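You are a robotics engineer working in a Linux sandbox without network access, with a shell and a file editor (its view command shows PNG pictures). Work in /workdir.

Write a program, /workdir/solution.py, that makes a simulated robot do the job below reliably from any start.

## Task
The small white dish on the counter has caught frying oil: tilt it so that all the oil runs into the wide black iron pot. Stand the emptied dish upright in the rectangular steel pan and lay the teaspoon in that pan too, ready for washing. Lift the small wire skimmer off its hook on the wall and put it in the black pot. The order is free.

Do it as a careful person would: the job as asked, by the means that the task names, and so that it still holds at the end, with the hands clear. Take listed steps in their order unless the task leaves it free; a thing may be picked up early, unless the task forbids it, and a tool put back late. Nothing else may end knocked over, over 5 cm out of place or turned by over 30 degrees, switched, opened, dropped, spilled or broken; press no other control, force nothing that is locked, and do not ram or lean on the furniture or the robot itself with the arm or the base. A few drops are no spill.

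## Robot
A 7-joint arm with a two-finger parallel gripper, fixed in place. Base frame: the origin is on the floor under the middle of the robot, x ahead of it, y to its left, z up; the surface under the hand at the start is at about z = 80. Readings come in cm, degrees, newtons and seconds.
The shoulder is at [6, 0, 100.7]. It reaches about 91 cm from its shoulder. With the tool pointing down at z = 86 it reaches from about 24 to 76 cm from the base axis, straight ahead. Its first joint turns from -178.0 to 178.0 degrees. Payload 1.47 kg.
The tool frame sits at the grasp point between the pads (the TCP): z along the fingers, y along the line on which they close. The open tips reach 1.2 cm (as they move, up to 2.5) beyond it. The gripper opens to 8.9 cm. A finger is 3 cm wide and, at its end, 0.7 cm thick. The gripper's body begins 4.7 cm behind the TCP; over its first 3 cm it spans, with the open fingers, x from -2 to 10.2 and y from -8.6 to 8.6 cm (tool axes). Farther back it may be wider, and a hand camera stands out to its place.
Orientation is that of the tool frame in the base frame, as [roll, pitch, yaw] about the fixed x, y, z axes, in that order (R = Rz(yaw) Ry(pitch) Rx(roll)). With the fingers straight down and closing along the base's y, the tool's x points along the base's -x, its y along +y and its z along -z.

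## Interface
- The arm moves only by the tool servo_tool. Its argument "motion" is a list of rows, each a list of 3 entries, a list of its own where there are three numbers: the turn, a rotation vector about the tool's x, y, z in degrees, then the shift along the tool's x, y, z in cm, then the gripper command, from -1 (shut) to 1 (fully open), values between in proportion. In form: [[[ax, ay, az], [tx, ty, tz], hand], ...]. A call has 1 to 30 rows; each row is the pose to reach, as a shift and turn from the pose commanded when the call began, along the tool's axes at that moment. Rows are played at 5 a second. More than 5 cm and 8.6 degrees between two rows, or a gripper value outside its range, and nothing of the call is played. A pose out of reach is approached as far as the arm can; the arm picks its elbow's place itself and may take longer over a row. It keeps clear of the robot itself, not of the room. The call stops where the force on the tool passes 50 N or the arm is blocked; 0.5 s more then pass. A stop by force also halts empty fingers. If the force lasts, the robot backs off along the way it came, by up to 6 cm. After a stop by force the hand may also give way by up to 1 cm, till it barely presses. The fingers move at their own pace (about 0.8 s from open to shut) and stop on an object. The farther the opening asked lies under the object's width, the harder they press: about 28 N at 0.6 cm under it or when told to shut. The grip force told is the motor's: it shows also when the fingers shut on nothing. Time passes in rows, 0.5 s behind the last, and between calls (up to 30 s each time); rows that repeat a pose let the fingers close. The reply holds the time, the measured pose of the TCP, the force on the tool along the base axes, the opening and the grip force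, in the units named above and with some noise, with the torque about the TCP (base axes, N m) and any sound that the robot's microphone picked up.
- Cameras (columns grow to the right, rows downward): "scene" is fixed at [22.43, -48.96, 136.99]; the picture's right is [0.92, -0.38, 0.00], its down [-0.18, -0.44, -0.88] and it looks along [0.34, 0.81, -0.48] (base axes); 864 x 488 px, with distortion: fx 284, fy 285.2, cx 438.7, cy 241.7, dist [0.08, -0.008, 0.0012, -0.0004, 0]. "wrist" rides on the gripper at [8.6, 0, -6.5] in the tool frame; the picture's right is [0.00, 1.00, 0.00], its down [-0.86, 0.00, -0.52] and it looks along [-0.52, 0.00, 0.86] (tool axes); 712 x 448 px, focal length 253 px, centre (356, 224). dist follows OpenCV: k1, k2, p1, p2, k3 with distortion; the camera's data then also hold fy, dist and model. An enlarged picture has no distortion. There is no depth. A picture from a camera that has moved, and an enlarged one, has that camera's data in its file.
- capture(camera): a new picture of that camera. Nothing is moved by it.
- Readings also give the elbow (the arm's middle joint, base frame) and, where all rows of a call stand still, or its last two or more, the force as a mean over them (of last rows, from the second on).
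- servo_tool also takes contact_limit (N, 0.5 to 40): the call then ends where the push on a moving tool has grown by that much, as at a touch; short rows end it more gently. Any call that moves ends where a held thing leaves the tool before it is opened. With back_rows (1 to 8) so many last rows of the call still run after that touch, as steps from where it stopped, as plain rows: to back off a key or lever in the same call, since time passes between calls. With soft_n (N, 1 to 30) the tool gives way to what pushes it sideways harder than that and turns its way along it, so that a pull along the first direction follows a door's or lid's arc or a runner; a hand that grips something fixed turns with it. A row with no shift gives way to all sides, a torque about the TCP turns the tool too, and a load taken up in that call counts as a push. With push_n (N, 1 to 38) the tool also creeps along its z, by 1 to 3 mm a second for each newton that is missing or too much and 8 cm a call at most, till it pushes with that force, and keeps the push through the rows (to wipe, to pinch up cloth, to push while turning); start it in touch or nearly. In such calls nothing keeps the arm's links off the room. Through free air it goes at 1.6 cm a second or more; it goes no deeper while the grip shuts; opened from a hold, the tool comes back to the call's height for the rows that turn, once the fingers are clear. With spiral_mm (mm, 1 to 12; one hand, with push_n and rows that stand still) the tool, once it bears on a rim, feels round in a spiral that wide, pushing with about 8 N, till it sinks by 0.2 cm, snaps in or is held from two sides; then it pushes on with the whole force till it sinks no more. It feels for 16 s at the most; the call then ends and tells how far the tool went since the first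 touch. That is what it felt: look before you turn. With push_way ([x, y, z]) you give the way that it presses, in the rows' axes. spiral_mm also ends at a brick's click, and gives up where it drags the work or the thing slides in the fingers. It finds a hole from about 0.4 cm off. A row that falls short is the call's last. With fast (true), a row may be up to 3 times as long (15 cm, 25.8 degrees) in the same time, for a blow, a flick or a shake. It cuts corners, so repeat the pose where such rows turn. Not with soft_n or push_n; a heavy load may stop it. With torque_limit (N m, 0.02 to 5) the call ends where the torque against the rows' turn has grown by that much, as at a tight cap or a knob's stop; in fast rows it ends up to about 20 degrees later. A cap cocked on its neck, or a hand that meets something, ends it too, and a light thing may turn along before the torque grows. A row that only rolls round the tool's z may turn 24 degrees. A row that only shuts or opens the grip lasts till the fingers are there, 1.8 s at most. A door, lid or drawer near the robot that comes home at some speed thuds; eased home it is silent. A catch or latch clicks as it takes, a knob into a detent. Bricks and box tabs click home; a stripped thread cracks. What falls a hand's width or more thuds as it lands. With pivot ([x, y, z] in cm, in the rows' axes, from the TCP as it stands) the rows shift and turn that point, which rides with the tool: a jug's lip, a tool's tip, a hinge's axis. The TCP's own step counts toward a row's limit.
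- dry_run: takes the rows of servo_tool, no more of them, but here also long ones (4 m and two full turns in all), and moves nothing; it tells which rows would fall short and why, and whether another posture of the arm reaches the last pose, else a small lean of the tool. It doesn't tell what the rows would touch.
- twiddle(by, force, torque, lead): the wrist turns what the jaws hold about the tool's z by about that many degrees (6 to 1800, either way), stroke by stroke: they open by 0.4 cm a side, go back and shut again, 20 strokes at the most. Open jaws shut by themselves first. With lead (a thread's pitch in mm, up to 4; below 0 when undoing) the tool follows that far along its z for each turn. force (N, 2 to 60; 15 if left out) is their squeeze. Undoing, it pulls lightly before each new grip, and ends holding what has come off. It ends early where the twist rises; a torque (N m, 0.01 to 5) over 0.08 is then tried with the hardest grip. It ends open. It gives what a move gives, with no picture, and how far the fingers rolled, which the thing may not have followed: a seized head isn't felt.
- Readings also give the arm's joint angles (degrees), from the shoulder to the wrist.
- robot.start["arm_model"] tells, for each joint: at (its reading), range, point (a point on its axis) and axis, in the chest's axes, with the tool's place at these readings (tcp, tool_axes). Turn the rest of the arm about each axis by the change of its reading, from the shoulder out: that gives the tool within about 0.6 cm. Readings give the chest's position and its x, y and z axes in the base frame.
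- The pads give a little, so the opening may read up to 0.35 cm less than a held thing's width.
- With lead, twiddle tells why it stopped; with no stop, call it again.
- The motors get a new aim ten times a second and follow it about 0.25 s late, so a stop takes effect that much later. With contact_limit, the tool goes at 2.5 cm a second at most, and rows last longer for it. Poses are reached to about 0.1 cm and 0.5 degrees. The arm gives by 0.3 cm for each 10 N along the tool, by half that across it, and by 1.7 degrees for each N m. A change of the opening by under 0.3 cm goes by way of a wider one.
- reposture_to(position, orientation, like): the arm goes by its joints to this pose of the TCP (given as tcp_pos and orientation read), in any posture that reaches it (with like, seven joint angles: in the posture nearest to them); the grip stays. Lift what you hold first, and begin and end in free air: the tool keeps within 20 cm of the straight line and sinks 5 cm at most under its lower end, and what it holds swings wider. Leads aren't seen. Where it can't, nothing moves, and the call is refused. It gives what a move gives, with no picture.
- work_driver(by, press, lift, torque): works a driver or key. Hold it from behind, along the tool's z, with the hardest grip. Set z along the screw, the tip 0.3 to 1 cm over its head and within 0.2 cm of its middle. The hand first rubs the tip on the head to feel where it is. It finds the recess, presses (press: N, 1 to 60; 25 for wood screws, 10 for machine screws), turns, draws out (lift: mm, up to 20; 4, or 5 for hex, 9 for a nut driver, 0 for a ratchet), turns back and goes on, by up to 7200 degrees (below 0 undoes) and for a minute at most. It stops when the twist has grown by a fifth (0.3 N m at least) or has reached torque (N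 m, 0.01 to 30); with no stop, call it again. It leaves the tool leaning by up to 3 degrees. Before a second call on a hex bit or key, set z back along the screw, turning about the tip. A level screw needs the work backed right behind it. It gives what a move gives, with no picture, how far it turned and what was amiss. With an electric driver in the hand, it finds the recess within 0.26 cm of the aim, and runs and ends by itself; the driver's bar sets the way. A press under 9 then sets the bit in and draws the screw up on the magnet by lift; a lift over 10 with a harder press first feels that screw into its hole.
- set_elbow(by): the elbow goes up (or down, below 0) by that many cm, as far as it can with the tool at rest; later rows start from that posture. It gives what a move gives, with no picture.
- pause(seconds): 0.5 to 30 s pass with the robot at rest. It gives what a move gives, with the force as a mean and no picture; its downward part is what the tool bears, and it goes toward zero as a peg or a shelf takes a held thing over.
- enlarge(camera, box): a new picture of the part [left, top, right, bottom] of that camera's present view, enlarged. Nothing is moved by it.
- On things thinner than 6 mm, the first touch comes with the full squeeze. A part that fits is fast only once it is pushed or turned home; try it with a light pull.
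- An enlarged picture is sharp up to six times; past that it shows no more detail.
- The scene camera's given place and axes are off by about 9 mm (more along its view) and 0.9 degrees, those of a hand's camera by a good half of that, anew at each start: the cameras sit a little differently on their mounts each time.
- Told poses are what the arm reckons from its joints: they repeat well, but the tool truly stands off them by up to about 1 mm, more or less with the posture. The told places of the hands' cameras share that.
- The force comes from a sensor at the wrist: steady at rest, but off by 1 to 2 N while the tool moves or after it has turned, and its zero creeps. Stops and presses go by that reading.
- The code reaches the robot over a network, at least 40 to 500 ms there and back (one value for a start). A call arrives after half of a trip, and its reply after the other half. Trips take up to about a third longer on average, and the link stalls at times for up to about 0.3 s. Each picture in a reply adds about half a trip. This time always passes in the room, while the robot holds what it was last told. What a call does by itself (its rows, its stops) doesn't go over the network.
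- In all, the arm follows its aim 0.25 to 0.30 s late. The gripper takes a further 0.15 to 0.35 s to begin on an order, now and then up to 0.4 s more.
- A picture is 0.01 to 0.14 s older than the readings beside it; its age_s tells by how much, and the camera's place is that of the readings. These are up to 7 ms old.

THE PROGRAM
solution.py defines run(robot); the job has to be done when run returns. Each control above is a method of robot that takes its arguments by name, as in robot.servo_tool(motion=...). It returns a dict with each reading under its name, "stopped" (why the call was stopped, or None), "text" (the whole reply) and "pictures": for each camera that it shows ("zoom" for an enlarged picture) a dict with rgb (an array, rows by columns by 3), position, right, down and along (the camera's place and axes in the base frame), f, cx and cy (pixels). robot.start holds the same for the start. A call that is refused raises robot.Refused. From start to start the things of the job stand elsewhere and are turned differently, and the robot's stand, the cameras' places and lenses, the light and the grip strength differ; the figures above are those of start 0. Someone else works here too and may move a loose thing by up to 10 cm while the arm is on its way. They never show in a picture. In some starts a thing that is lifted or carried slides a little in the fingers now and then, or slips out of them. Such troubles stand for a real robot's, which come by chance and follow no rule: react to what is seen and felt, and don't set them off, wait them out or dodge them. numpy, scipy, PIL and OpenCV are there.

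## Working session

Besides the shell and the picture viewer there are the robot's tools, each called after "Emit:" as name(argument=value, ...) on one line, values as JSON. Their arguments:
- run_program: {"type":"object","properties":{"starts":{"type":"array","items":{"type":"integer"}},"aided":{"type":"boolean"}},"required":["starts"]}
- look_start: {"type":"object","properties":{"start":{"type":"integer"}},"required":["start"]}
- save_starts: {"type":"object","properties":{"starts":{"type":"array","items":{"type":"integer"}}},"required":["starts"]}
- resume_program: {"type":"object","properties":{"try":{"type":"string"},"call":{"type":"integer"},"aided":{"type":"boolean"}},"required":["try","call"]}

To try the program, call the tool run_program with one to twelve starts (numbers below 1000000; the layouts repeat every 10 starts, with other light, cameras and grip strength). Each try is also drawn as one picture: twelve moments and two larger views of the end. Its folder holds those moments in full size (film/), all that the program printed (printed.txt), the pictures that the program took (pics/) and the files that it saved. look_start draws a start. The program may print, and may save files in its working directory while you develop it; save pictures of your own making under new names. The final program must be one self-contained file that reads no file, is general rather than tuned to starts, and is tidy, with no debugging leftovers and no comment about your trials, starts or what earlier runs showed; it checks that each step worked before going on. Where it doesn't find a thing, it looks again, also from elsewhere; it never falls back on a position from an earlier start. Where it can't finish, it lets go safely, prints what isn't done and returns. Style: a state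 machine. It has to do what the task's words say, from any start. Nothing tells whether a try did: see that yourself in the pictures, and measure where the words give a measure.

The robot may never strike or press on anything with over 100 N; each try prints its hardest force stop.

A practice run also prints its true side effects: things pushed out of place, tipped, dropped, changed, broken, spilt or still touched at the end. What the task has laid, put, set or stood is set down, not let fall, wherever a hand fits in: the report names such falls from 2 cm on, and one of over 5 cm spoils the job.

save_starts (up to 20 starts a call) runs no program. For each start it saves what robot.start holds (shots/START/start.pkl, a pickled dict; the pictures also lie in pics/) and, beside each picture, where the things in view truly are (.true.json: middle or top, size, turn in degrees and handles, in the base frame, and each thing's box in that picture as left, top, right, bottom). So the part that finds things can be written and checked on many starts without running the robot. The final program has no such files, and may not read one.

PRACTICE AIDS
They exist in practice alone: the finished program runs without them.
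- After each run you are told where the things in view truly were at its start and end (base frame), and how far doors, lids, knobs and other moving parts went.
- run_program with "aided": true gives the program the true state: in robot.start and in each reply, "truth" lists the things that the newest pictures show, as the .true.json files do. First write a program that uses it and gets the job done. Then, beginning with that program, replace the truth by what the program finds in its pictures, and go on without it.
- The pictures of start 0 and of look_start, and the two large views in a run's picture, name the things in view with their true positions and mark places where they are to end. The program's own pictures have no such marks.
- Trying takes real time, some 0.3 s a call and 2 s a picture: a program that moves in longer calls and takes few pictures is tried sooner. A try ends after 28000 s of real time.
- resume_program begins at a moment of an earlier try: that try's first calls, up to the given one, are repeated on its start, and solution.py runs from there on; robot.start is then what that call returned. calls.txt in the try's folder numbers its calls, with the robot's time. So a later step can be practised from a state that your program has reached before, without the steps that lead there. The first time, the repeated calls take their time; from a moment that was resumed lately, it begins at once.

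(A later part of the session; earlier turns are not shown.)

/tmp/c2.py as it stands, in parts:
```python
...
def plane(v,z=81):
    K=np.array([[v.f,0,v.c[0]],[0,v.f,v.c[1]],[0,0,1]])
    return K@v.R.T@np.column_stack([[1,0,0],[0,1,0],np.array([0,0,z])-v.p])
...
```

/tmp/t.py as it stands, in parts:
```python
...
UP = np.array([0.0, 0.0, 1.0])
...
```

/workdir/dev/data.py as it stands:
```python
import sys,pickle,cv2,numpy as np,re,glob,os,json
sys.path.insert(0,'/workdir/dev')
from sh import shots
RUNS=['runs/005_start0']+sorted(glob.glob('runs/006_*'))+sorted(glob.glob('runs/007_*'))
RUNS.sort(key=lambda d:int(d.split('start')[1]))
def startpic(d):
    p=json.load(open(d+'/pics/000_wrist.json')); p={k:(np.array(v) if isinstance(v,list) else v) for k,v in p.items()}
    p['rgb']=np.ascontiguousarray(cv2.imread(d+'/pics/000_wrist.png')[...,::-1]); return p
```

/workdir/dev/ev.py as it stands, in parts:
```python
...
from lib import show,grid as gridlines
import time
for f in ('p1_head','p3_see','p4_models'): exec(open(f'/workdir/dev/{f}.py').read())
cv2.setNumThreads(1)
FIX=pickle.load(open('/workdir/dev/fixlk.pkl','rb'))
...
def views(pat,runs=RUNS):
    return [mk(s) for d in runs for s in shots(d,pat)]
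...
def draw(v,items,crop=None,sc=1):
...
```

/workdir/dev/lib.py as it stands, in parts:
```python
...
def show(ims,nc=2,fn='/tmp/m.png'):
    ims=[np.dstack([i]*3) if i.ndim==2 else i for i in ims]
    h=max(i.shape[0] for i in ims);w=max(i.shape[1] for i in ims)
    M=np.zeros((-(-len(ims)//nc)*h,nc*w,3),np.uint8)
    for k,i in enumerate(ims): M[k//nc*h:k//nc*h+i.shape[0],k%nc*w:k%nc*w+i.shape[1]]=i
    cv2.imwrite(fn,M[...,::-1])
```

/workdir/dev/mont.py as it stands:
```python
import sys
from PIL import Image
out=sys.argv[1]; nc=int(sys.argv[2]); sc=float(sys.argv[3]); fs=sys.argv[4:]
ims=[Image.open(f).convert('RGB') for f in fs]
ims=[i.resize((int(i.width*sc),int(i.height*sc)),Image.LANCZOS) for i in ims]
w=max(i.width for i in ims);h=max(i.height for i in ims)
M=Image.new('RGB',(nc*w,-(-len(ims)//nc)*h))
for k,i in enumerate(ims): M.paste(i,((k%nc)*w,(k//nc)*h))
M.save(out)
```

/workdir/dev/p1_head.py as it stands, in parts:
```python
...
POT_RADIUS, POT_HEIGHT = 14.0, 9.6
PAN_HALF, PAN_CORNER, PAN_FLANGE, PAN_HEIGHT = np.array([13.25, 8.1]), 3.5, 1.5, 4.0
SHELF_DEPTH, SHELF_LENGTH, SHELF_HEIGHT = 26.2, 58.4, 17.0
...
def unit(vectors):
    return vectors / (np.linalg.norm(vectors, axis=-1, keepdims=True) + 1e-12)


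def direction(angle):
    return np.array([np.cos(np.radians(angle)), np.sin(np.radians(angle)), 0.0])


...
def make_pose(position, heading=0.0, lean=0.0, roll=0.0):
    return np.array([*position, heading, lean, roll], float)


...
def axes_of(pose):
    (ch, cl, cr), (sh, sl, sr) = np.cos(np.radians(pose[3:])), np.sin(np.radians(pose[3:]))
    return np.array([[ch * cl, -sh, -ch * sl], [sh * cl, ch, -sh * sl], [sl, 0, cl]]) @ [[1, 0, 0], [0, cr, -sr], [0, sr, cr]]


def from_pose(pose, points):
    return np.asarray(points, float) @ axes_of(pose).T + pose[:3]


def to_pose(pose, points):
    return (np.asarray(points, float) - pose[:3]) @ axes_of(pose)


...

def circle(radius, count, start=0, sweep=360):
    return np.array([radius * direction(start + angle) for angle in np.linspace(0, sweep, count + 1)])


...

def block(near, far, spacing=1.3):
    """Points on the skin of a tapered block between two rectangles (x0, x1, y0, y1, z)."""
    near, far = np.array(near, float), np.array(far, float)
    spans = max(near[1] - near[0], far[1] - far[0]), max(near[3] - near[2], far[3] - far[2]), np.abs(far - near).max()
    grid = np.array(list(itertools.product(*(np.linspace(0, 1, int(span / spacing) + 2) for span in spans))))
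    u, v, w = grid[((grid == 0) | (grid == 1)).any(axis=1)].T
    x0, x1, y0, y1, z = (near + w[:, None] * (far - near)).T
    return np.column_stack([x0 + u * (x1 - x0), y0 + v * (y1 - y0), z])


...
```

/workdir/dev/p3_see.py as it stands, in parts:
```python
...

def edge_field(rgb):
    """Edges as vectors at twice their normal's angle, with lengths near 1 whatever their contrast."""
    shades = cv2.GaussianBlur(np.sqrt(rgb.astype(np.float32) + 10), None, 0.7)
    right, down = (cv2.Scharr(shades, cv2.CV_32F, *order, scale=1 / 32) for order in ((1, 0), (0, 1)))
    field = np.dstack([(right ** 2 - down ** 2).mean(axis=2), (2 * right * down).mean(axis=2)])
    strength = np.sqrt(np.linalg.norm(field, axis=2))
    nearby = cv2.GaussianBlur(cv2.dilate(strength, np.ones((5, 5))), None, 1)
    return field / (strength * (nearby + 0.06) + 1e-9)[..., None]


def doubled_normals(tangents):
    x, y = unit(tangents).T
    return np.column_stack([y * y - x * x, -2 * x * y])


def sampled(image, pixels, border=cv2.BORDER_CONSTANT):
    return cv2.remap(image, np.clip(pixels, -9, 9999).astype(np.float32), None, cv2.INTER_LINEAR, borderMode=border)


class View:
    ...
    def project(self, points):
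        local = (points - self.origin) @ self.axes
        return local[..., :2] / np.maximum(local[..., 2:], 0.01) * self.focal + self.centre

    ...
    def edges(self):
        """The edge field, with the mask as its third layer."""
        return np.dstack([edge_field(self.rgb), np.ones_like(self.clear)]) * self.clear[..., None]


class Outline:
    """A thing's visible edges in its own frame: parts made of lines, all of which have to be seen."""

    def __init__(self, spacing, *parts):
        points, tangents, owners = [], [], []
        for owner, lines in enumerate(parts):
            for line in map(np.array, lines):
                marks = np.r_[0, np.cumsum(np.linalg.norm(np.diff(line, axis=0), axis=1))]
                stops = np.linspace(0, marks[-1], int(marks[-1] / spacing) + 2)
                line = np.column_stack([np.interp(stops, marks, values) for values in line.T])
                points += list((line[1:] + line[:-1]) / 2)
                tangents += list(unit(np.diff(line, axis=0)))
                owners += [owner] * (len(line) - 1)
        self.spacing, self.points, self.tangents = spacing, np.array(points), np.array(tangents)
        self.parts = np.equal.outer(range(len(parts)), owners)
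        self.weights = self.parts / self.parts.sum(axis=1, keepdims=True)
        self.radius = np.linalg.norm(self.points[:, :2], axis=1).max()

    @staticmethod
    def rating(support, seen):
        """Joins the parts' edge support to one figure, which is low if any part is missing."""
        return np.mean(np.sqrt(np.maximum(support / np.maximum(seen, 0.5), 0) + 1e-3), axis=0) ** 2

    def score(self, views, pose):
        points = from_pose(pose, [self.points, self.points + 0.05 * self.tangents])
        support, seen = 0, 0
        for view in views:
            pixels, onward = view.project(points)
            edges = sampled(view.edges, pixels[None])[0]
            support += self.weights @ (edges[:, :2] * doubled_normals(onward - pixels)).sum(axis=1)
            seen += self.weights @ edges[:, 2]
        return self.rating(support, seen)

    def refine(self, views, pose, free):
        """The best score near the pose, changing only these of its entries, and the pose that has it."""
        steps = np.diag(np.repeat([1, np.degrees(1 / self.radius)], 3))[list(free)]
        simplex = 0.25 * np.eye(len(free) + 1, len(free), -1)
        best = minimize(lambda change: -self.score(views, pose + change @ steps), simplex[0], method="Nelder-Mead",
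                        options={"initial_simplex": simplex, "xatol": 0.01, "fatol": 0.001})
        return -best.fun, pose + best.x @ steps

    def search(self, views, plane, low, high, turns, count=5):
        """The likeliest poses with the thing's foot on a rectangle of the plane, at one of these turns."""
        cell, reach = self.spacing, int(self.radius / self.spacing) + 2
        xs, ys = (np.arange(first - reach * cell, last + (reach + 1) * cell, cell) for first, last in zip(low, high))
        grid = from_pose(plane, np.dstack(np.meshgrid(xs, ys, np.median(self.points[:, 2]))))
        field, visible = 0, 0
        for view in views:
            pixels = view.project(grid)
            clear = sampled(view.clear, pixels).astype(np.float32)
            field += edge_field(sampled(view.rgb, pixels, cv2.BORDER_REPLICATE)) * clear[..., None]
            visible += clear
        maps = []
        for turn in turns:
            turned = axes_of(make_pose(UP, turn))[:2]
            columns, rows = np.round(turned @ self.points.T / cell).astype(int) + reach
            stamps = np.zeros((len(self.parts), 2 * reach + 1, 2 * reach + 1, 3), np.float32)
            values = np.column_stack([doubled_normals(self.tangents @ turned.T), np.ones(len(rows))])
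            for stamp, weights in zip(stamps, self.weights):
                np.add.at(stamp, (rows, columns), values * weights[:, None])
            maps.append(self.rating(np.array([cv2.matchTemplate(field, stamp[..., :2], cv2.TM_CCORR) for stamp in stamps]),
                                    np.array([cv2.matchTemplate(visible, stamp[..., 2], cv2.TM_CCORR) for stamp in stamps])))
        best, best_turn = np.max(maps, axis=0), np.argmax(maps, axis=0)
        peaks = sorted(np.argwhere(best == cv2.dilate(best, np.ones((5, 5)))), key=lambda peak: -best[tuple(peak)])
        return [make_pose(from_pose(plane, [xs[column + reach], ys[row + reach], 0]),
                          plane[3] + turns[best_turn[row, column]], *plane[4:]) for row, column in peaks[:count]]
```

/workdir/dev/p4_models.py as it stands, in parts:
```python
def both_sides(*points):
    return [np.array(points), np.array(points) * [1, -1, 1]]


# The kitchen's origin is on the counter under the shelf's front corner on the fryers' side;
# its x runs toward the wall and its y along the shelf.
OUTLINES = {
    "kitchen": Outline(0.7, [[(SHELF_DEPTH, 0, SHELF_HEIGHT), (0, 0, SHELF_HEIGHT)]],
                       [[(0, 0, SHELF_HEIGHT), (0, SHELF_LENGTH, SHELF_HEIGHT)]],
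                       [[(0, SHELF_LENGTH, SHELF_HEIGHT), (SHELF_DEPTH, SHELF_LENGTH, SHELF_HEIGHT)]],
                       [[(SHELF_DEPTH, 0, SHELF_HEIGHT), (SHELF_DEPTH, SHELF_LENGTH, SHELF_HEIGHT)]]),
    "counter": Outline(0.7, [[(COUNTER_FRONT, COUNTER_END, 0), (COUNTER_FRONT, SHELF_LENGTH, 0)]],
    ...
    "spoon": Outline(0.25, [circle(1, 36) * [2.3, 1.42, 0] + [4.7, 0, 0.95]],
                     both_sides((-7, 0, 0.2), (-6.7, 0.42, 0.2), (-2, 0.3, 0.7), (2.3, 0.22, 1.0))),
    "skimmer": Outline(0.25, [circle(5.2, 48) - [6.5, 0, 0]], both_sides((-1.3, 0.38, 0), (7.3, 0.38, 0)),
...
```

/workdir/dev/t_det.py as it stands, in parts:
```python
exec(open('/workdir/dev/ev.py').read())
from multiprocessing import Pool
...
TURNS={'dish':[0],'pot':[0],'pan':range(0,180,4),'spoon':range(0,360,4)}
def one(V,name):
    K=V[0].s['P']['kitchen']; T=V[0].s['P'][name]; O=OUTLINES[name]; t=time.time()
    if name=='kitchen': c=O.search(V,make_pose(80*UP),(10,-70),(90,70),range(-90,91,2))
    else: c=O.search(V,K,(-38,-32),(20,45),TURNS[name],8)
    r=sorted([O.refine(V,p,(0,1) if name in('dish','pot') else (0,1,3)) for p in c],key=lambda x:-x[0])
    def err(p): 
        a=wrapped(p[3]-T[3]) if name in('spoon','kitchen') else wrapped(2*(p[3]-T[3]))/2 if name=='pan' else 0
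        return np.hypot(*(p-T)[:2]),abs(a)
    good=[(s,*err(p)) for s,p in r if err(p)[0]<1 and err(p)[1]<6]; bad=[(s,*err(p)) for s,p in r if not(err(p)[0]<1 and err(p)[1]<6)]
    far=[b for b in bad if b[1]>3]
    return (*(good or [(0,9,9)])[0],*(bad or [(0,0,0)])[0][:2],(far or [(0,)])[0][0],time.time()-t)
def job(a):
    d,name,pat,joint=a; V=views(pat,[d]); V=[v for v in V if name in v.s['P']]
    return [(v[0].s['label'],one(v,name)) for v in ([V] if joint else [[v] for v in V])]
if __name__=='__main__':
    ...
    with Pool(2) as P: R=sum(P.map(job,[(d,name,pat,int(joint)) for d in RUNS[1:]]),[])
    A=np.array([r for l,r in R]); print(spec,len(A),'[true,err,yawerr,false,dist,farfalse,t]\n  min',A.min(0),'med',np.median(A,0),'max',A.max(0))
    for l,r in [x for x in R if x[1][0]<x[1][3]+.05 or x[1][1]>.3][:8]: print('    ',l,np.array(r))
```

View /tmp/m.png

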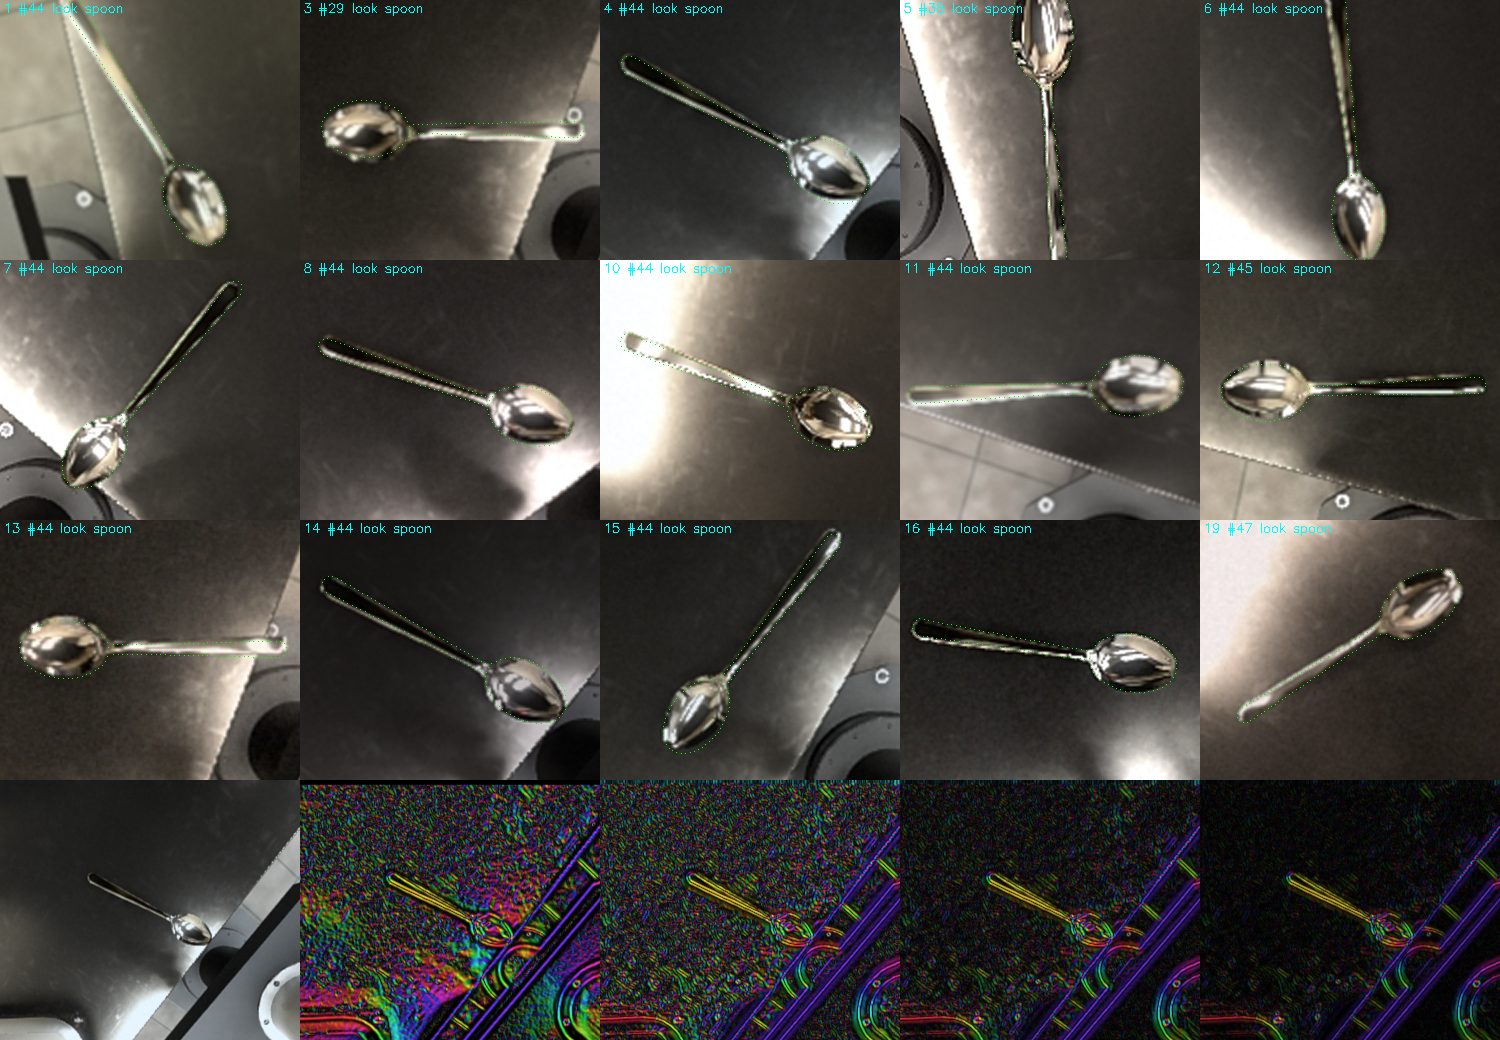

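```bash
cd /workdir && python3 - <<'EOF'
s=open('dev/p3_see.py').read()
a=s.index('def edge_field'); b=s.index('def doubled_normals')
s=s[:a]+'''def edge_field(rgb):
    """Edges as vectors at twice their normal's angle, and their strength, which levels off with contrast."""
    shades = cv2.GaussianBlur(np.sqrt(rgb.astype(np.float32) + 10), None, PAR[0])
    right, down = (cv2.Scharr(shades, cv2.CV_32F, *order, scale=1 / 32) for order in ((1, 0), (0, 1)))
    field = np.dstack([(right ** 2 - down ** 2).mean(axis=2), (2 * right * down).mean(axis=2)])
    shading = np.sqrt(sum((cv2.GaussianBlur(slope, None, 4) ** 2).mean(axis=2) for slope in (right, down)))
    strength = np.maximum(np.sqrt(np.linalg.norm(field, axis=2)) - shading, 0)
    strength /= cv2.GaussianBlur(cv2.dilate(strength, np.ones((3, 3))), None, 1) + PAR[1]
    return cv2.GaussianBlur(np.dstack([unit(field), np.ones_like(strength)]) * strength[..., None], None, PAR[2])


'''+s[b:]
s=s.replace("third layer","last layer")
a=s.index('class Outline')
s=s[:a]+'''class Outline:
    """A thing's edges in its own frame: parts made of lines, and lines round it where the picture is calm."""

    def __init__(self, spacing, *parts, calm=()):
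        points, tangents, owners = [], [], []
        for owner, lines in enumerate([*parts, calm]):
            for line in map(np.array, lines):
                marks = np.r_[0, np.cumsum(np.linalg.norm(np.diff(line, axis=0), axis=1))]
                stops = np.linspace(0, marks[-1], int(marks[-1] / spacing) + 2)
                line = np.column_stack([np.interp(stops, marks, values) for values in line.T])
                points += list((line[1:] + line[:-1]) / 2)
                tangents += list(unit(np.diff(line, axis=0)))
                owners += [owner] * (len(line) - 1)
        self.spacing, self.points, self.tangents = spacing, np.array(points), np.array(tangents)
        members = np.equal.outer(range(len(parts) + 1), owners)
        self.weights = members / np.maximum(members.sum(axis=1, keepdims=True), 1)
        self.calm = members[-1]
        self.radius = np.linalg.norm(self.points[:, :2], axis=1).max()

    def wanted(self, tangents):
        """What each point asks of the edge field, given the tangents in the picture."""
        x, y = unit(tangents).T
        return np.where(self.calm[:, None], [0, 0, 1], np.column_stack([y * y - x * x, -2 * x * y, 0 * x]))

    @staticmethod
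    def rating(support, seen):
        """Joins the parts' edge support to one figure, which is low if any part is missing."""
        means = np.maximum(support, 0) / np.maximum(seen, 0.6)
        return np.mean(np.sqrt(means[:-1] + 1e-3), axis=0) ** 2 - PAR[3] * means[-1]

    def score(self, views, pose):
        points = from_pose(pose, [self.points, self.points + 0.05 * self.tangents])
        support, seen = 0, 0
        for view in views:
            pixels, onward = view.project(points)
            edges = sampled(view.edges, pixels[None])[0]
            support += self.weights @ (edges[:, :3] * self.wanted(onward - pixels)).sum(axis=1)
            seen += self.weights @ edges[:, 3]
        return self.rating(support, seen)

    def refine(self, views, pose, free):
        """The best score near the pose, changing only these of its entries, and the pose that has it."""
        steps = np.diag(np.repeat([1, np.degrees(1 / self.radius)], 3))[list(free)]
        simplex = 0.25 * np.eye(len(free) + 1, len(free), -1)
        best = minimize(lambda change: -self.score(views, pose + change @ steps), simplex[0], method="Nelder-Mead",
                        options={"initial_simplex": simplex, "xatol": 0.01, "fatol": 0.001})
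        return -best.fun, pose + best.x @ steps

    def search(self, views, plane, low, high, turns, count=5):
        """The likeliest poses with the thing's foot on a rectangle of the plane, at one of these turns."""
        cell, reach = self.spacing, int(self.radius / self.spacing) + 2
        xs, ys = (np.arange(first - reach * cell, last + (reach + 1) * cell, cell) for first, last in zip(low, high))
        grid = from_pose(plane, np.dstack(np.meshgrid(xs, ys, np.median(self.points[:, 2]))))
        field, visible = 0, 0
        for view in views:
            pixels = view.project(grid)
            clear = sampled(view.clear, pixels).astype(np.float32)
            field += edge_field(sampled(view.rgb, pixels, cv2.BORDER_REPLICATE)) * clear[..., None]
            visible += clear
        maps = []
        for turn in turns:
            turned = axes_of(make_pose(UP, turn))[:2]
            columns, rows = np.round(turned @ self.points.T / cell).astype(int) + reach
            stamps = np.zeros((len(self.weights), 2 * reach + 1, 2 * reach + 1, 4), np.float32)
            values = np.column_stack([self.wanted(self.tangents @ turned.T), np.ones(len(rows))])
            for stamp, weights in zip(stamps, self.weights):
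                np.add.at(stamp, (rows, columns), values * weights[:, None])
            maps.append(self.rating(np.array([cv2.matchTemplate(field, stamp[..., :3], cv2.TM_CCORR) for stamp in stamps]),
                                    np.array([cv2.matchTemplate(visible, stamp[..., 3], cv2.TM_CCORR) for stamp in stamps])))
        best, best_turn = np.max(maps, axis=0), np.argmax(maps, axis=0)
        peaks = sorted(np.argwhere((best == cv2.dilate(best, np.ones((5, 5)))) & (best > 0.02)), key=lambda peak: -best[tuple(peak)])
        return [make_pose(from_pose(plane, [xs[column + reach], ys[row + reach], 0]),
                          plane[3] + turns[best_turn[row, column]], *plane[4:]) for row, column in peaks[:count]]


'''
s=s.replace('''def doubled_normals(tangents):
    x, y = unit(tangents).T
    return np.column_stack([y * y - x * x, -2 * x * y])


''','')
open('dev/p3_see.py','w').write(s)
s=open('dev/p4_models.py').read()
s=s.replace("(2.3, 0.22, 1.0))),","(2.3, 0.22, 1.0)),\n                     calm=both_sides((-7.8, 0, 0.2), (-7.2, 1.1, 0.2), (1.7, 1.0, 1), (3.5, 2.1, 1), (6, 2.0, 1), (7.7, 0.6, 1), (7.8, 0, 1))),")
open('dev/p4_models.py','w').write(s)
s=open('dev/ev.py').read()
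s=s.replace("import time\n","import time\nPAR=eval(os.environ.get('PAR','[.7,.2,.8,.7]'))\n")
open('dev/ev.py','w').write(s)
s=open('dev/t_det.py').read()
s=s.replace("    else: c=O","    elif len(V)==1: c=O.search(V,make_pose([*T[:2]+[.11,-.07],80],1.3),(-13,-13),(13,13),TURNS[name],8)\n    else: c=O")
s=s.replace("print(spec,len(A),'[true,err,yawerr,false,dist,farfalse,t]\\n  min',A.min(0),'med',np.median(A,0),'max',A.max(0))","pc=lambda x,q:np.percentile(x,q); print(spec,len(A),'true',pc(A[:,0],[0,15,50]),'false',pc(A[:,3],[50,100]),'margin',pc(A[:,0]-A[:,3],[0,15,50]),'err',pc(A[:,1],[50,90]),'yaw',pc(A[:,2],[50,90]),'t %.1f'%A[:,6].mean())")
s=s.replace("[:8]","[:int(os.environ.get('N',0))]")
open('dev/t_det.py','w').write(s)
EOF
for P in '[.7,.2,.8,.7]' '[.7,.5,.8,.7]' '[.7,.2,1.3,.7]' '[.7,.2,.8,.3]' '[.7,.08,.8,.5]'; do echo $P; PAR=$P python3 dev/t_det.py 'spoon:look spoon:0' 'spoon:above spoon:0' ; done; python3 dev/t_det.py spoon:survey:1
```

```text
[.7,.2,.8,.7]
spoon:look spoon:0 15 true [0.   0.2  0.28] false [0.17 0.28] margin [-0.17  0.03  0.1 ] err [0.13 5.61] yaw [0.62 6.91] t 1.7
spoon:above spoon:0 15 true [0.19 0.27 0.31] false [0.09 0.16] margin [0.06 0.14 0.21] err [0.16 0.33] yaw [0.38 0.88] t 1.8
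[.7,.5,.8,.7]
spoon:look spoon:0 15 true [0.   0.2  0.26] false [0.16 0.23] margin [-0.16  0.04  0.09] err [0.13 5.61] yaw [0.67 6.91] t 1.7
spoon:above spoon:0 15 true [0.23 0.26 0.29] false [0.08 0.16] margin [0.13 0.16 0.2 ] err [0.15 0.28] yaw [0.36 0.9 ] t 1.7
[.7,.2,1.3,.7]
spoon:look spoon:0 15 true [0.   0.02 0.22] false [0.13 0.23] margin [-0.13 -0.08  0.09] err [0.16 9.  ] yaw [0.24 9.  ] t 1.6
spoon:above spoon:0 15 true [0.   0.19 0.26] false [0.07 0.14] margin [-0.12  0.09  0.18] err [0.19 5.54] yaw [0.48 6.41] t 1.7
[.7,.2,.8,.3]
spoon:look spoon:0 15 true [0.   0.29 0.34] false [0.21 0.31] margin [-0.14  0.07  0.12] err [0.13 0.41] yaw [0.64 2.91] t 1.7
spoon:above spoon:0 15 true [0.3  0.32 0.35] false [0.14 0.21] margin [0.14 0.17 0.22] err [0.15 0.28] yaw [0.42 0.88] t 1.7
[.7,.08,.8,.5]
spoon:look spoon:0 15 true [0.   0.23 0.31] false [0.19 0.32] margin [-0.19  0.01  0.09] err [0.13 5.61] yaw [0.63 6.94] t 1.7
spoon:above spoon:0 15 true [0.   0.27 0.33] false [0.12 0.19] margin [-0.15  0.11  0.21] err [0.17 0.42] yaw [0.35 0.98] t 1.7
spoon:survey:1 17 true [0.   0.22 0.27] false [0.17 0.21] margin [-0.18  0.05  0.11] err [0.19 3.76] yaw [0.46 5.48] t 5.5
```

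```bash
cd /workdir && python3 - <<'EOF'
s=open('dev/t_det.py').read()
s=s.replace("    return (*(good","    IM.append(draw(V[-1],[(O,T*[1,1,1,1,0,0])][:0]+[(O,p) for s_,p in r if not(err(p)[0]<1 and err(p)[1]<6)][:1] or [(O,T)],(300,260),SC))\n    return (*(good")
s=s.replace("    return [(v[0].s['label'],one(v,name)) for","    return [(v[0].s['label'],one(v,name),IM.pop()) for")
s=s.replace("for l,r in R]","for l,r,_ in R]").replace("for l,r in [x","for l,r,_ in [x").replace("TURNS={","IM=[];SC=float(os.environ.get('SC',1.2))\nTURNS={")
s+='''    for l,r,im in sorted(R,key=lambda x:x[1][0]-x[1][3])[:5]: cv2.putText(im,'T%.2f F%.2f d%.1f'%(r[0],r[3],r[4]),(3,28),0,.45,(255,255,0)); IM.append(im)
  show(IM,5)
'''
open('dev/t_det.py','w').write(s)
EOF
PAR='[.7,.35,.8,.5]' python3 dev/t_det.py 'spoon:look spoon:0' 'spoon:above spoon:0' spoon:survey:1
```

```text
spoon:look spoon:0 15 true [0.   0.23 0.29] false [0.18 0.27] margin [-0.17  0.04  0.1 ] err [0.13 5.61] yaw [0.66 6.93] t 1.7
spoon:above spoon:0 15 true [0.15 0.29 0.32] false [0.09 0.18] margin [0.05 0.14 0.21] err [0.15 0.28] yaw [0.46 1.01] t 1.7
spoon:survey:1 17 true [0.   0.22 0.27] false [0.2  0.24] margin [-0.21  0.02  0.07] err [0.19 3.76] yaw [0.52 5.54] t 5.4
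```

View /tmp/m.png

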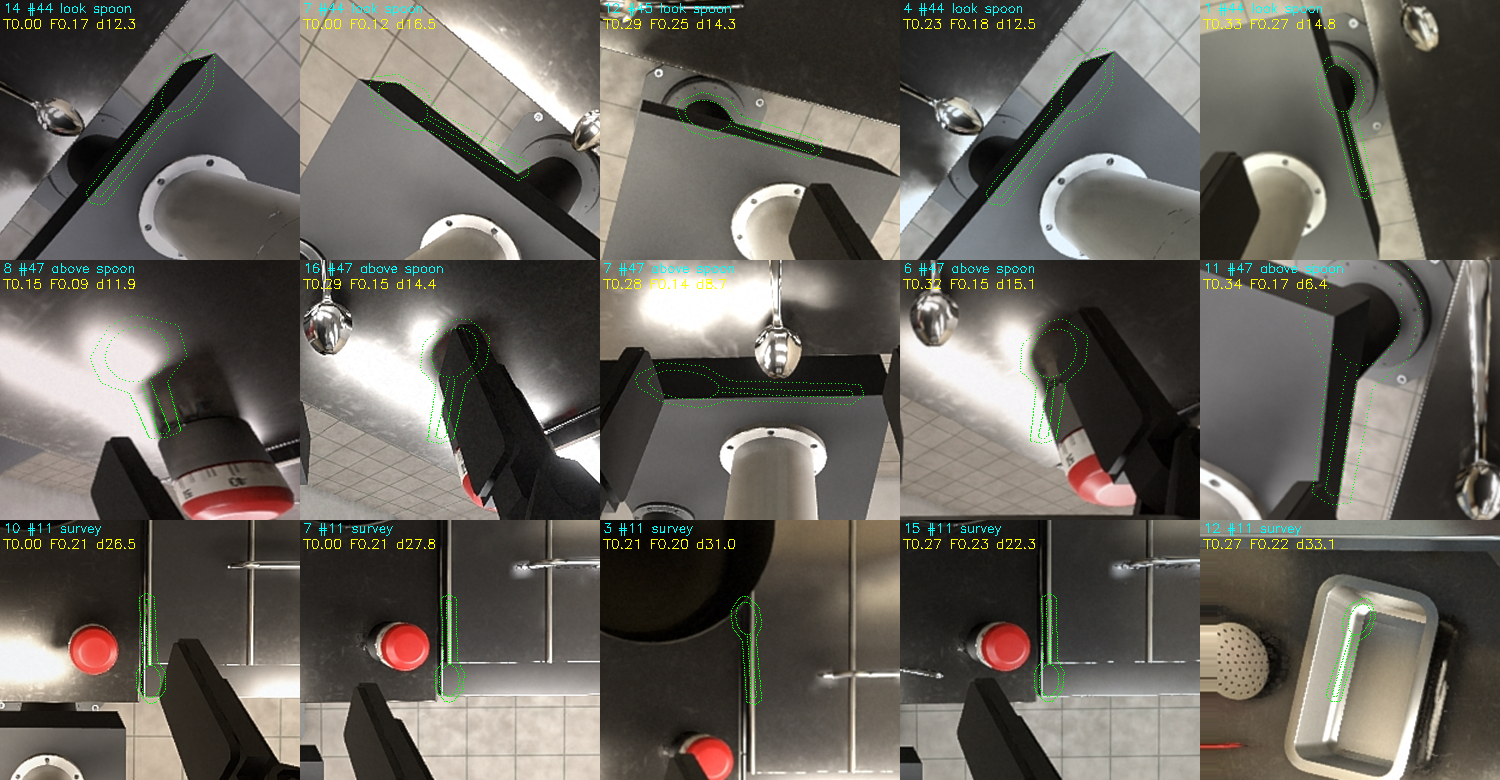

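```bash
cd /workdir && python3 - <<'EOF'
s=open('dev/p3_see.py').read()
s=s.replace("*parts, calm=()):\n","*parts, busy=(), calm=()):\n        parts = [*parts, busy] if busy else parts\n")
s=s.replace("self.calm = members[-1]","self.undirected = members[-2 if busy else -1:].any(axis=0)").replace("self.calm[:, None]","self.undirected[:, None]")
a=s.index("        cell, reach ="); b=s.index("        best, best_turn")
s=s[:a]+'''        cell, reach = self.spacing, int(self.radius / self.spacing) + 2
        xs, ys = (first + cell / 2 * np.arange(-2 * reach, 2 * (int((last - first) / cell) + reach + 1)) for first, last in zip(low, high))
        grid = from_pose(plane, np.dstack(np.meshgrid(xs, ys, np.median(self.points[:, 2]))))
        field, visible = 0, 0
        for view in views:
            pixels = view.project(grid)
            clear = sampled(view.clear, pixels).astype(np.float32)[..., None]
            field += edge_field(sampled(view.rgb, pixels, cv2.BORDER_REPLICATE)) * clear
            visible += clear
        layers = cv2.split(cv2.pyrDown(field / np.maximum(visible, len(views) / 2)))
        maps = []
        for turn in turns:
            turned = axes_of(make_pose(UP, turn))[:2]
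            columns, rows = np.round(turned @ self.points.T / cell).astype(int) + reach
            support = []
            for weights in self.weights:
                stamps = np.zeros((2 * reach + 1, 2 * reach + 1, 3), np.float32)
                np.add.at(stamps, (rows, columns), self.wanted(self.tangents @ turned.T) * weights[:, None])
                support.append(sum(cv2.matchTemplate(layer, stamp, cv2.TM_CCORR)
                                   for layer, stamp in zip(layers, cv2.split(stamps)) if stamp.any()))
            maps.append(self.rating(np.broadcast_arrays(*support), 1))
'''+s[b:]
s=s.replace("xs[column + reach], ys[row + reach]","xs[2 * (column + reach)], ys[2 * (row + reach)]")
open('dev/p3_see.py','w').write(s)
s=open('dev/p4_models.py').read()
s=s.replace("                     calm=both","                     busy=[circle(1, 24) * [1.7, 0.8, 0] + [4.7, 0, 0.7]],\n                     calm=both")
open('dev/p4_models.py','w').write(s)
s=open('dev/t_det.py').read()
s=s.replace("c=O.search(V,make_pose([*T[:2]+[.11,-.07],80],1.3),(-13,-13),(13,13),TURNS[name],8)","L=to_pose(K,T[:3])[:2]; c=O.search(V,K+[.11,-.07,0,.3,0,0],np.maximum(L-13,(-36,-29)),L+13,TURNS[name],8)").replace("(-38,-32)","(-36,-29)")
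open('dev/t_det.py','w').write(s)
EOF
for P in '[.7,.2,.8,.5]' '[.7,.35,.8,.25]' '[.7,.35,.8,.5]'; do PAR=$P python3 dev/t_det.py 'spoon:look spoon:0' 'spoon:above spoon:0' spoon:survey:1; done
```

```text
spoon:look spoon:0 15 true [0.23 0.29 0.32] false [0.16 0.19] margin [0.06 0.12 0.15] err [0.15 0.41] yaw [0.68 1.25] t 0.7
spoon:above spoon:0 15 true [0.18 0.3  0.35] false [0.15 0.2 ] margin [0.06 0.16 0.2 ] err [0.15 0.22] yaw [0.41 1.01] t 0.6
spoon:survey:1 17 true [0.25 0.27 0.31] false [0.2  0.27] margin [0.04 0.06 0.1 ] err [0.19 0.26] yaw [0.42 1.56] t 3.3
spoon:look spoon:0 15 true [0.25 0.3  0.32] false [0.16 0.2 ] margin [0.07 0.12 0.15] err [0.15 0.41] yaw [0.69 1.1 ] t 0.8
spoon:above spoon:0 15 true [0.3  0.3  0.35] false [0.15 0.2 ] margin [0.13 0.16 0.2 ] err [0.12 0.22] yaw [0.42 0.86] t 0.8
spoon:survey:1 17 true [0.25 0.26 0.31] false [0.21 0.27] margin [0.02 0.04 0.07] err [0.18 0.26] yaw [0.49 1.51] t 3.3
spoon:look spoon:0 15 true [0.22 0.27 0.3 ] false [0.15 0.18] margin [0.07 0.12 0.15] err [0.14 0.42] yaw [0.62 1.1 ] t 0.7
spoon:above spoon:0 15 true [0.18 0.29 0.33] false [0.13 0.18] margin [0.05 0.16 0.19] err [0.15 0.23] yaw [0.43 0.96] t 0.7
spoon:survey:1 17 true [0.23 0.25 0.29] false [0.18 0.24] margin [0.04 0.06 0.09] err [0.19 0.27] yaw [0.48 1.55] t 3.1
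```

```bash
cd /workdir && sed -i "s/\[.7,.2,.8,.7\]/[.7,.25,.8,.35]/" dev/ev.py && python3 - <<'EOF'
s=open('dev/p3_see.py').read()
s=s.replace("np.mean(np.sqrt(means[:-1] + 1e-3), axis=0) ** 2","np.exp(np.log(means[:-1] + 1e-3).mean(axis=0))")
open('dev/p3_see.py','w').write(s)
s=open('dev/t_det.py').read()
s=s.replace("V=views(pat,[d]);","V=views(pat,[d]) if pat!='last' else [v for v in views('look pan',[d])[-1:] if v.s['opening']>8.6];")
open('dev/t_det.py','w').write(s)
EOF
python3 dev/t_det.py 'spoon:look spoon:0' 'spoon:above spoon:0' spoon:survey:1  kitchen:survey:1 pot:survey:1 pan:survey:1 'dish:look dish:0' 'pan:look pan:0' ; python3 dev/t_det.py spoon:last:0 dish:last:0 dish:survey:1  'dish:above dish:0'  'pan:over pan:0' 'pot:over pot|look pot:0'; python3 dev/mont.py /tmp/m.png 1 .9 /tmp/m.png
```

```text
spoon:look spoon:0 15 true [0.22 0.26 0.33] false [0.15 0.2 ] margin [0.07 0.12 0.16] err [0.19 0.47] yaw [0.71 1.48] t 0.6
spoon:above spoon:0 15 true [0.17 0.3  0.33] false [0.11 0.16] margin [0.06 0.15 0.22] err [0.16 0.26] yaw [0.51 1.5 ] t 0.7
spoon:survey:1 17 true [0.25 0.27 0.32] false [0.19 0.26] margin [0.04 0.05 0.11] err [0.18 0.28] yaw [0.39 1.57] t 3.3
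kitchen:survey:1 17 true [0.29 0.32 0.34] false [0.16 0.21] margin [0.11 0.14 0.2 ] err [0.19 0.3 ] yaw [0.04 0.12] t 5.2
pot:survey:1 17 true [0.37 0.39 0.44] false [0.1  0.12] margin [0.27 0.29 0.33] err [0.18 0.25] yaw [0. 0.] t 0.7
pan:survey:1 17 true [0.4  0.43 0.44] false [0.33 0.37] margin [0.06 0.08 0.12] err [0.16 0.25] yaw [0.43 0.71] t 0.9
dish:look dish:0 17 true [0.52 0.55 0.57] false [0.14 0.2 ] margin [0.37 0.4  0.42] err [0.13 0.22] yaw [0. 0.] t 0.1
pan:look pan:0 42 true [0.38 0.42 0.46] false [0.25 0.44] margin [0.06 0.1  0.2 ] err [0.12 0.23] yaw [0.38 0.57] t 0.3
spoon:last:0 14 true [0.21 0.29 0.33] false [0.22 0.26] margin [0.01 0.05 0.11] err [0.15 0.4 ] yaw [0.38 1.52] t 0.6
dish:last:0 14 true [0.32 0.43 0.49] false [0.18 0.26] margin [0.06 0.22 0.33] err [0.22 0.35] yaw [0. 0.] t 0.2
dish:survey:1 17 true [0.34 0.53 0.56] false [0.27 0.31] margin [0.04 0.26 0.3 ] err [0.22 0.34] yaw [0. 0.] t 1.2
dish:above dish:0 17 true [0.44 0.51 0.53] false [0.13 0.31] margin [0.22 0.31 0.4 ] err [0.16 0.21] yaw [0. 0.] t 0.2
pan:over pan:0 27 true [0.   0.27 0.36] false [0.24 0.34] margin [-0.2   0.04  0.11] err [0.15 0.25] yaw [0.38 0.69] t 0.3
pot:over pot|look pot:0 48 true [0.35 0.38 0.44] false [0.11 0.18] margin [0.19 0.27 0.33] err [0.13 0.2 ] yaw [0. 0.] t 0.2
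```

View /tmp/m.png

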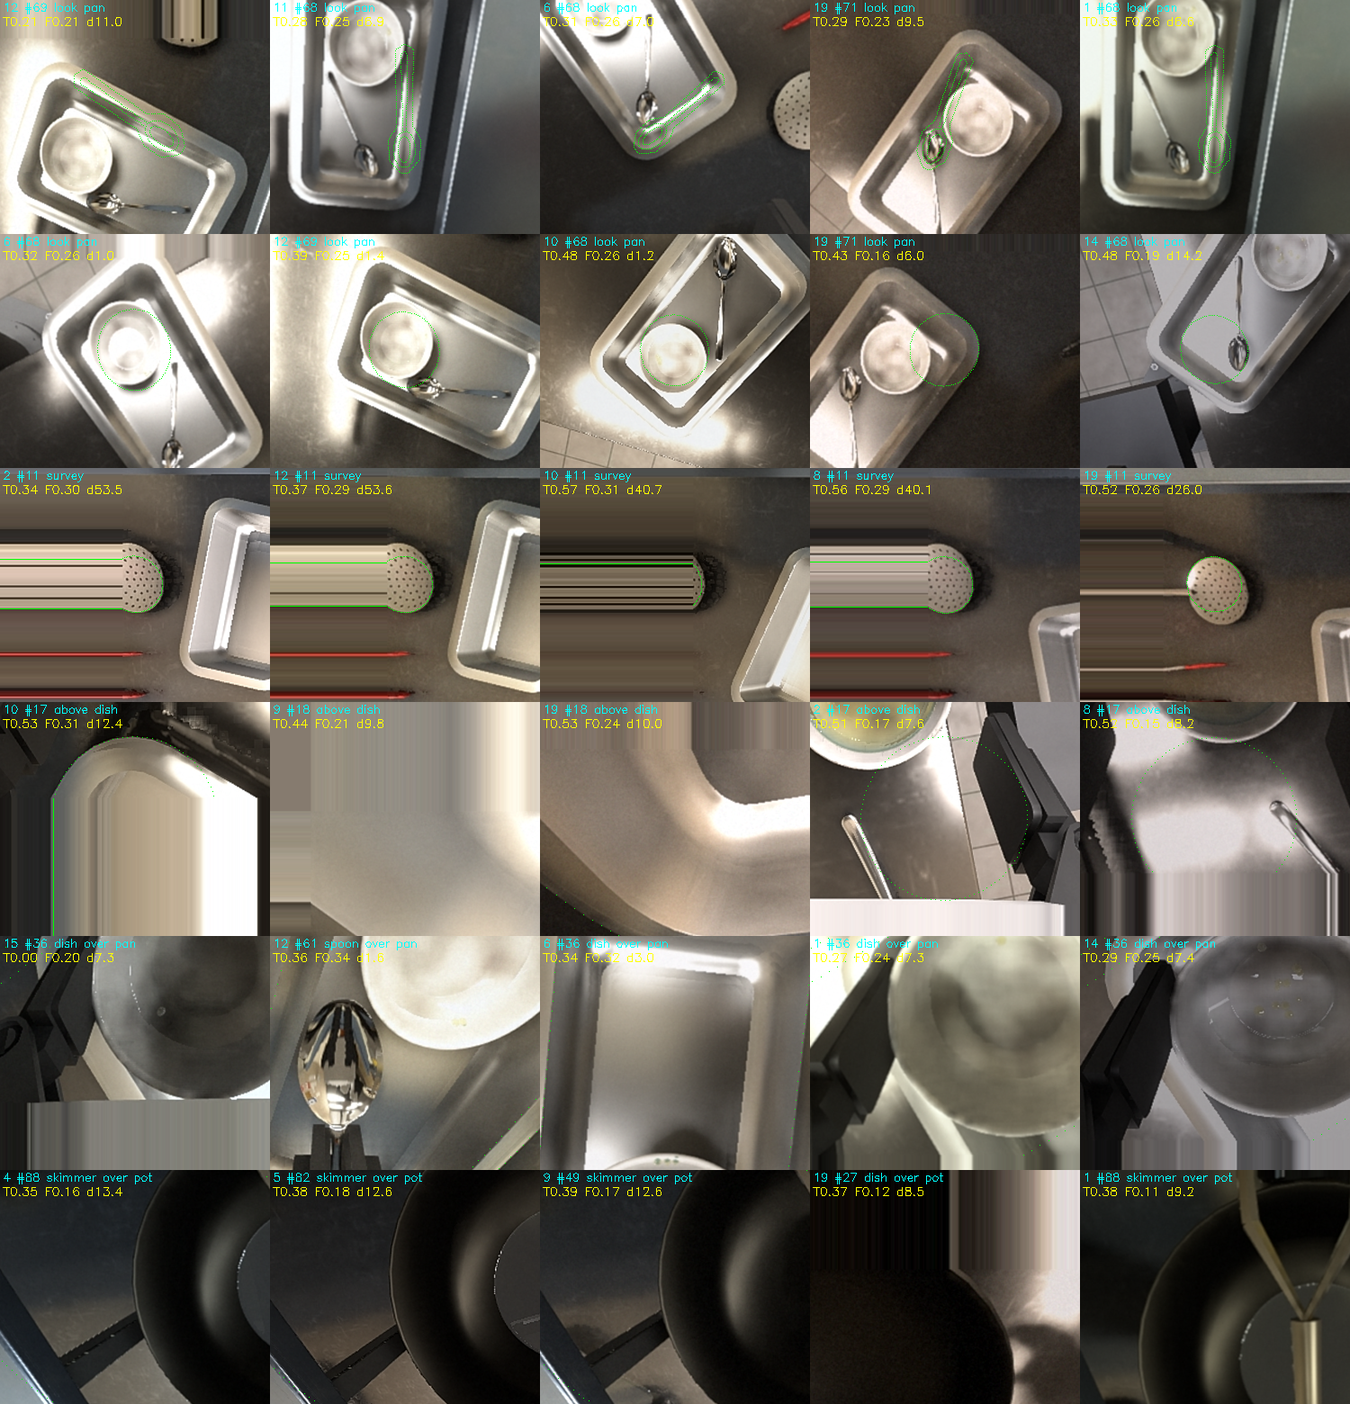

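```bash
cd /workdir && grep -h "dip dish" runs/007_start1[24]/printed.txt | cut -c1-600; python3 - <<'EOF'
s=open('dev/p4_models.py').read()
a=s.index('    "dish"'); b=s.index('    "spoon"')
s=s[:a]+'''    "dish": Outline(0.25, [circle(4.2, 48) + 2.9 * UP], calm=[circle(2, 24) + 2 * UP]),
    "pot": Outline(0.5, [circle(13.8, 72) + 9.5 * UP]),
    "pan": Outline(0.4, pan_ends(0) + pan_ends(PAN_FLANGE), pan_sides(0) + pan_sides(PAN_FLANGE)),
'''+s[b:]
s=s.replace('''

# The kitchen's''','''

def pan_sides(inset):
    length, width = PAN_HALF - [PAN_CORNER, inset]
    return both_sides((-length, width, PAN_HEIGHT), (length, width, PAN_HEIGHT))


def pan_ends(inset):
    corner = circle(PAN_CORNER - inset, 8, 90) + [*(PAN_HALF - PAN_CORNER), PAN_HEIGHT]
    return [line * [side, 1, 1] for side in (1, -1) for line in both_sides(corner[0] * [1, 0, 1], *corner)]


# The kitchen's''')
open('dev/p4_models.py','w').write(s)
s=open('dev/p1_head.py').read()
a=s.index('def circle'); b=s.index('def block')
s=s[:a]+'''def circle(radius, count, sweep=360):
    return np.array([radius * direction(angle) for angle in np.linspace(0, sweep, count + 1)])


'''+s[b:]
s=s.replace("3.5, 1.5, 4.0","3.5, 1.5, 3.9")
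open('dev/p1_head.py','w').write(s)
EOF
python3 dev/t_det.py pan:survey:1 'pan:look pan:0' dish:last:0 dish:survey:1 'pan:over pan:0'
cat > /tmp/a.py <<'EOF'
exec(open('/workdir/dev/ev.py').read())
np.set_printoptions(precision=2,suppress=True,linewidth=200)
D=OUTLINES['dish']
def oil(v,p):
    f=lambda P:sampled(v.rgb,v.project(from_pose(p,P))[None])[0].astype(float)+5
    y=lambda c:1-2*c[:,2]/(c[:,0]+c[:,1])
    return np.median(y(f(np.vstack([circle(r,24)+1*UP for r in (.5,1,1.5)]))))-np.median(y(f(circle(4.0,48)+2.9*UP)))
for d in RUNS[1:]:
    o=[]
    for v in views('look dish|above dish|dish held|poured|released',[d]):
        h=np.r_[v.s['pose'],0]
        if re.search('look|above',v.s['tag']):
            s,p=D.refine([v],v.s['P']['dish'],(0,1)); o.append('%s oil %.2f'%((p-v.s['P']['dish'])[:2],oil(v,p)))
        else:
            v.blockers=v.blockers[:2]; c=D.search([v],make_pose(h[:3]-2.9*UP,h[3]),(-3,-1),(3,1),[0],2)
            s,p=max([D.refine([v],D.refine([v],p,(0,1,2))[1],(0,1,2,4)) for p in c],key=lambda x:x[0]); t=[t for t in v.s['truth'] if t['name']=='dip dish'][0]
            o.append('%.2f %s ln %.0f/%d oil %.2f'%(s,to_pose(make_pose(h[:3],h[3]),from_pose(p,2.7*UP)),p[4],t['tilt'],oil(v,p)))
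    print(d[14:],' | '.join(o))
EOF
python3 /tmp/a.py
```

```text
[{'name': 'dip dish', 'centre': [42.7, 39.0, 81.9], 'size': [8.5, 8.3, 3.0], 'yaw': -8.0, 'tilt': 0, 'foot_top_z': [80.4, 83.4]}, {'name': 'iron pot', 'centre': [60.5, -2.5, 84.8], 'size': [28.0, 27.3, 9.6], 'yaw': 0.0, 'tilt': 0, 'foot_top_z': [80.0, 89.6]}]
[{'name': 'dip dish', 'centre': [39.7, 34.3, 81.9], 'size': [8.5, 8.3, 3.0], 'yaw': -72.0, 'tilt': 0, 'foot_top_z': [80.4, 83.4]}, {'name': 'iron pot', 'centre': [60.5, -7.5, 84.8], 'size': [28.0, 27.3, 9.6], 'yaw': 0.0, 'tilt': 0, 'foot_top_z': [80.0, 89.6]}]
pan:survey:1 17 true [0.42 0.44 0.46] false [0.34 0.35] margin [0.11 0.12 0.14] err [0.15 0.25] yaw [0.29 0.69] t 1.3
pan:look pan:0 42 true [0.36 0.43 0.46] false [0.33 0.36] margin [0.07 0.1  0.14] err [0.13 0.23] yaw [0.39 0.57] t 0.4
dish:last:0 14 true [0.23 0.36 0.42] false [0.13 0.22] margin [0.02 0.21 0.3 ] err [0.22 0.34] yaw [0. 0.] t 0.2
dish:survey:1 17 true [0.25 0.47 0.48] false [0.17 0.24] margin [0.06 0.25 0.32] err [0.22 0.36] yaw [0. 0.] t 1.1
pan:over pan:0 27 true [0.18 0.22 0.31] false [0.22 0.33] margin [-0.07  0.06  0.1 ] err [0.16 0.23] yaw [0.35 0.65] t 0.4
1 [-0.07  0.03] oil 0.34 | [-0.07 -0.02] oil 0.26 | 0.46 [ 0.17 -0.1  -0.04] ln 1/1 oil 0.19 | 0.49 [ 0.16 -0.08 -0.09] ln 0/1 oil 0.06 | 0.49 [ 0.23  0.12 -0.14] ln 0/0 oil 0.01
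2 [ 0.1  -0.01] oil 0.34 | [ 0.14 -0.1 ] oil 0.32 | 0.54 [0.15 0.11 0.16] ln 1/0 oil 0.42
3 [-0.08  0.19] oil 0.30 | [-0.    0.14] oil 0.20
4 [ 0.06 -0.  ] oil 0.34 | [ 0.04 -0.03] oil 0.25 | 0.48 [ 0.08 -0.04  0.16] ln 0/0 oil 0.17 | 0.50 [-0.36 -0.01 -0.52] ln 5/7 oil -0.01 | 0.16 [ 0.74  0.4  -0.27] ln 3/0 oil 0.01
5 [-0.01  0.12] oil 0.34 | [-0.02  0.11] oil 0.19 | 0.43 [-0.04  0.07 -0.12] ln -0/0 oil 0.12 | 0.34 [ 0.15 -0.12 -0.26] ln -0/0 oil 0.01
6 [-0.02 -0.06] oil 0.32 | [-0.05 -0.09] oil 0.23 | 0.50 [ 0.01 -0.09  0.06] ln 0/0 oil 0.13 | 0.46 [-0.24  0.03 -0.03] ln 0/0 oil -0.02 | 0.49 [ 0.03 -0.02 -0.03] ln -3/0 oil 0.05
7 [-0.23  0.06] oil 0.34 | [-0.19  0.06] oil 0.23 | 0.48 [-0.18 -0.01 -0.14] ln 2/0 oil 0.16 | 0.57 [-0.05 -0.15 -0.02] ln 0/0 oil 0.03 | 0.46 [-0.19 -0.05 -0.44] ln -3/0 oil 0.01
8 [ 0.01 -0.13] oil 0.32 | [ 0.07 -0.18] oil 0.26 | 0.40 [ 0.11 -0.12 -0.25] ln -2/0 oil 0.18 | 0.51 [-0.23 -0.08  0.05] ln 3/0 oil -0.01 | 0.53 [ 0.05  0.03 -0.23] ln -0/0 oil 0.03Traceback (most recent call last):
  File "/tmp/a.py", line 16, in <module>
    s,p=max([D.refine([v],D.refine([v],p,(0,1,2))[1],(0,1,2,4)) for p in c],key=lambda x:x[0]); t=[t for t in v.s['truth'] if t['name']=='dip dish'][0]
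        ~~~^^^^^^^^^^^^^^^^^^^^^^^^^^^^^^^^^^^^^^^^^^^^^^^^^^^^^^^^^^^^^^^^^^^^^^^^^^^^^^^^^^^
ValueError: max() iterable argument is empty
```

```bash
cd /workdir && cat > /tmp/d.py <<'EOF'
exec(open('/workdir/dev/ev.py').read())
D=OUTLINES['dish']; ims=[]
for d in ('runs/006_start9','runs/007_start7','runs/007_start4'):
    for v in views('above dish|dish held|poured|released',[d]):
        h=np.r_[v.s['pose'],0]; v.blockers=v.blockers[:2]
        if 'above' in v.s['tag']: s,p=D.refine([v],v.s['P']['dish'],(0,1))
        else: s,p=D.refine([v],make_pose(h[:3]-2.7*UP,h[3]),(0,1,2))
        ims.append(draw(v,[(D,p)],(380,350),1.5))
    while len(ims)%4: ims.append(ims[-1]*0)
show(ims,4)
EOF
python3 /tmp/d.py
```

```text
(no output)
```

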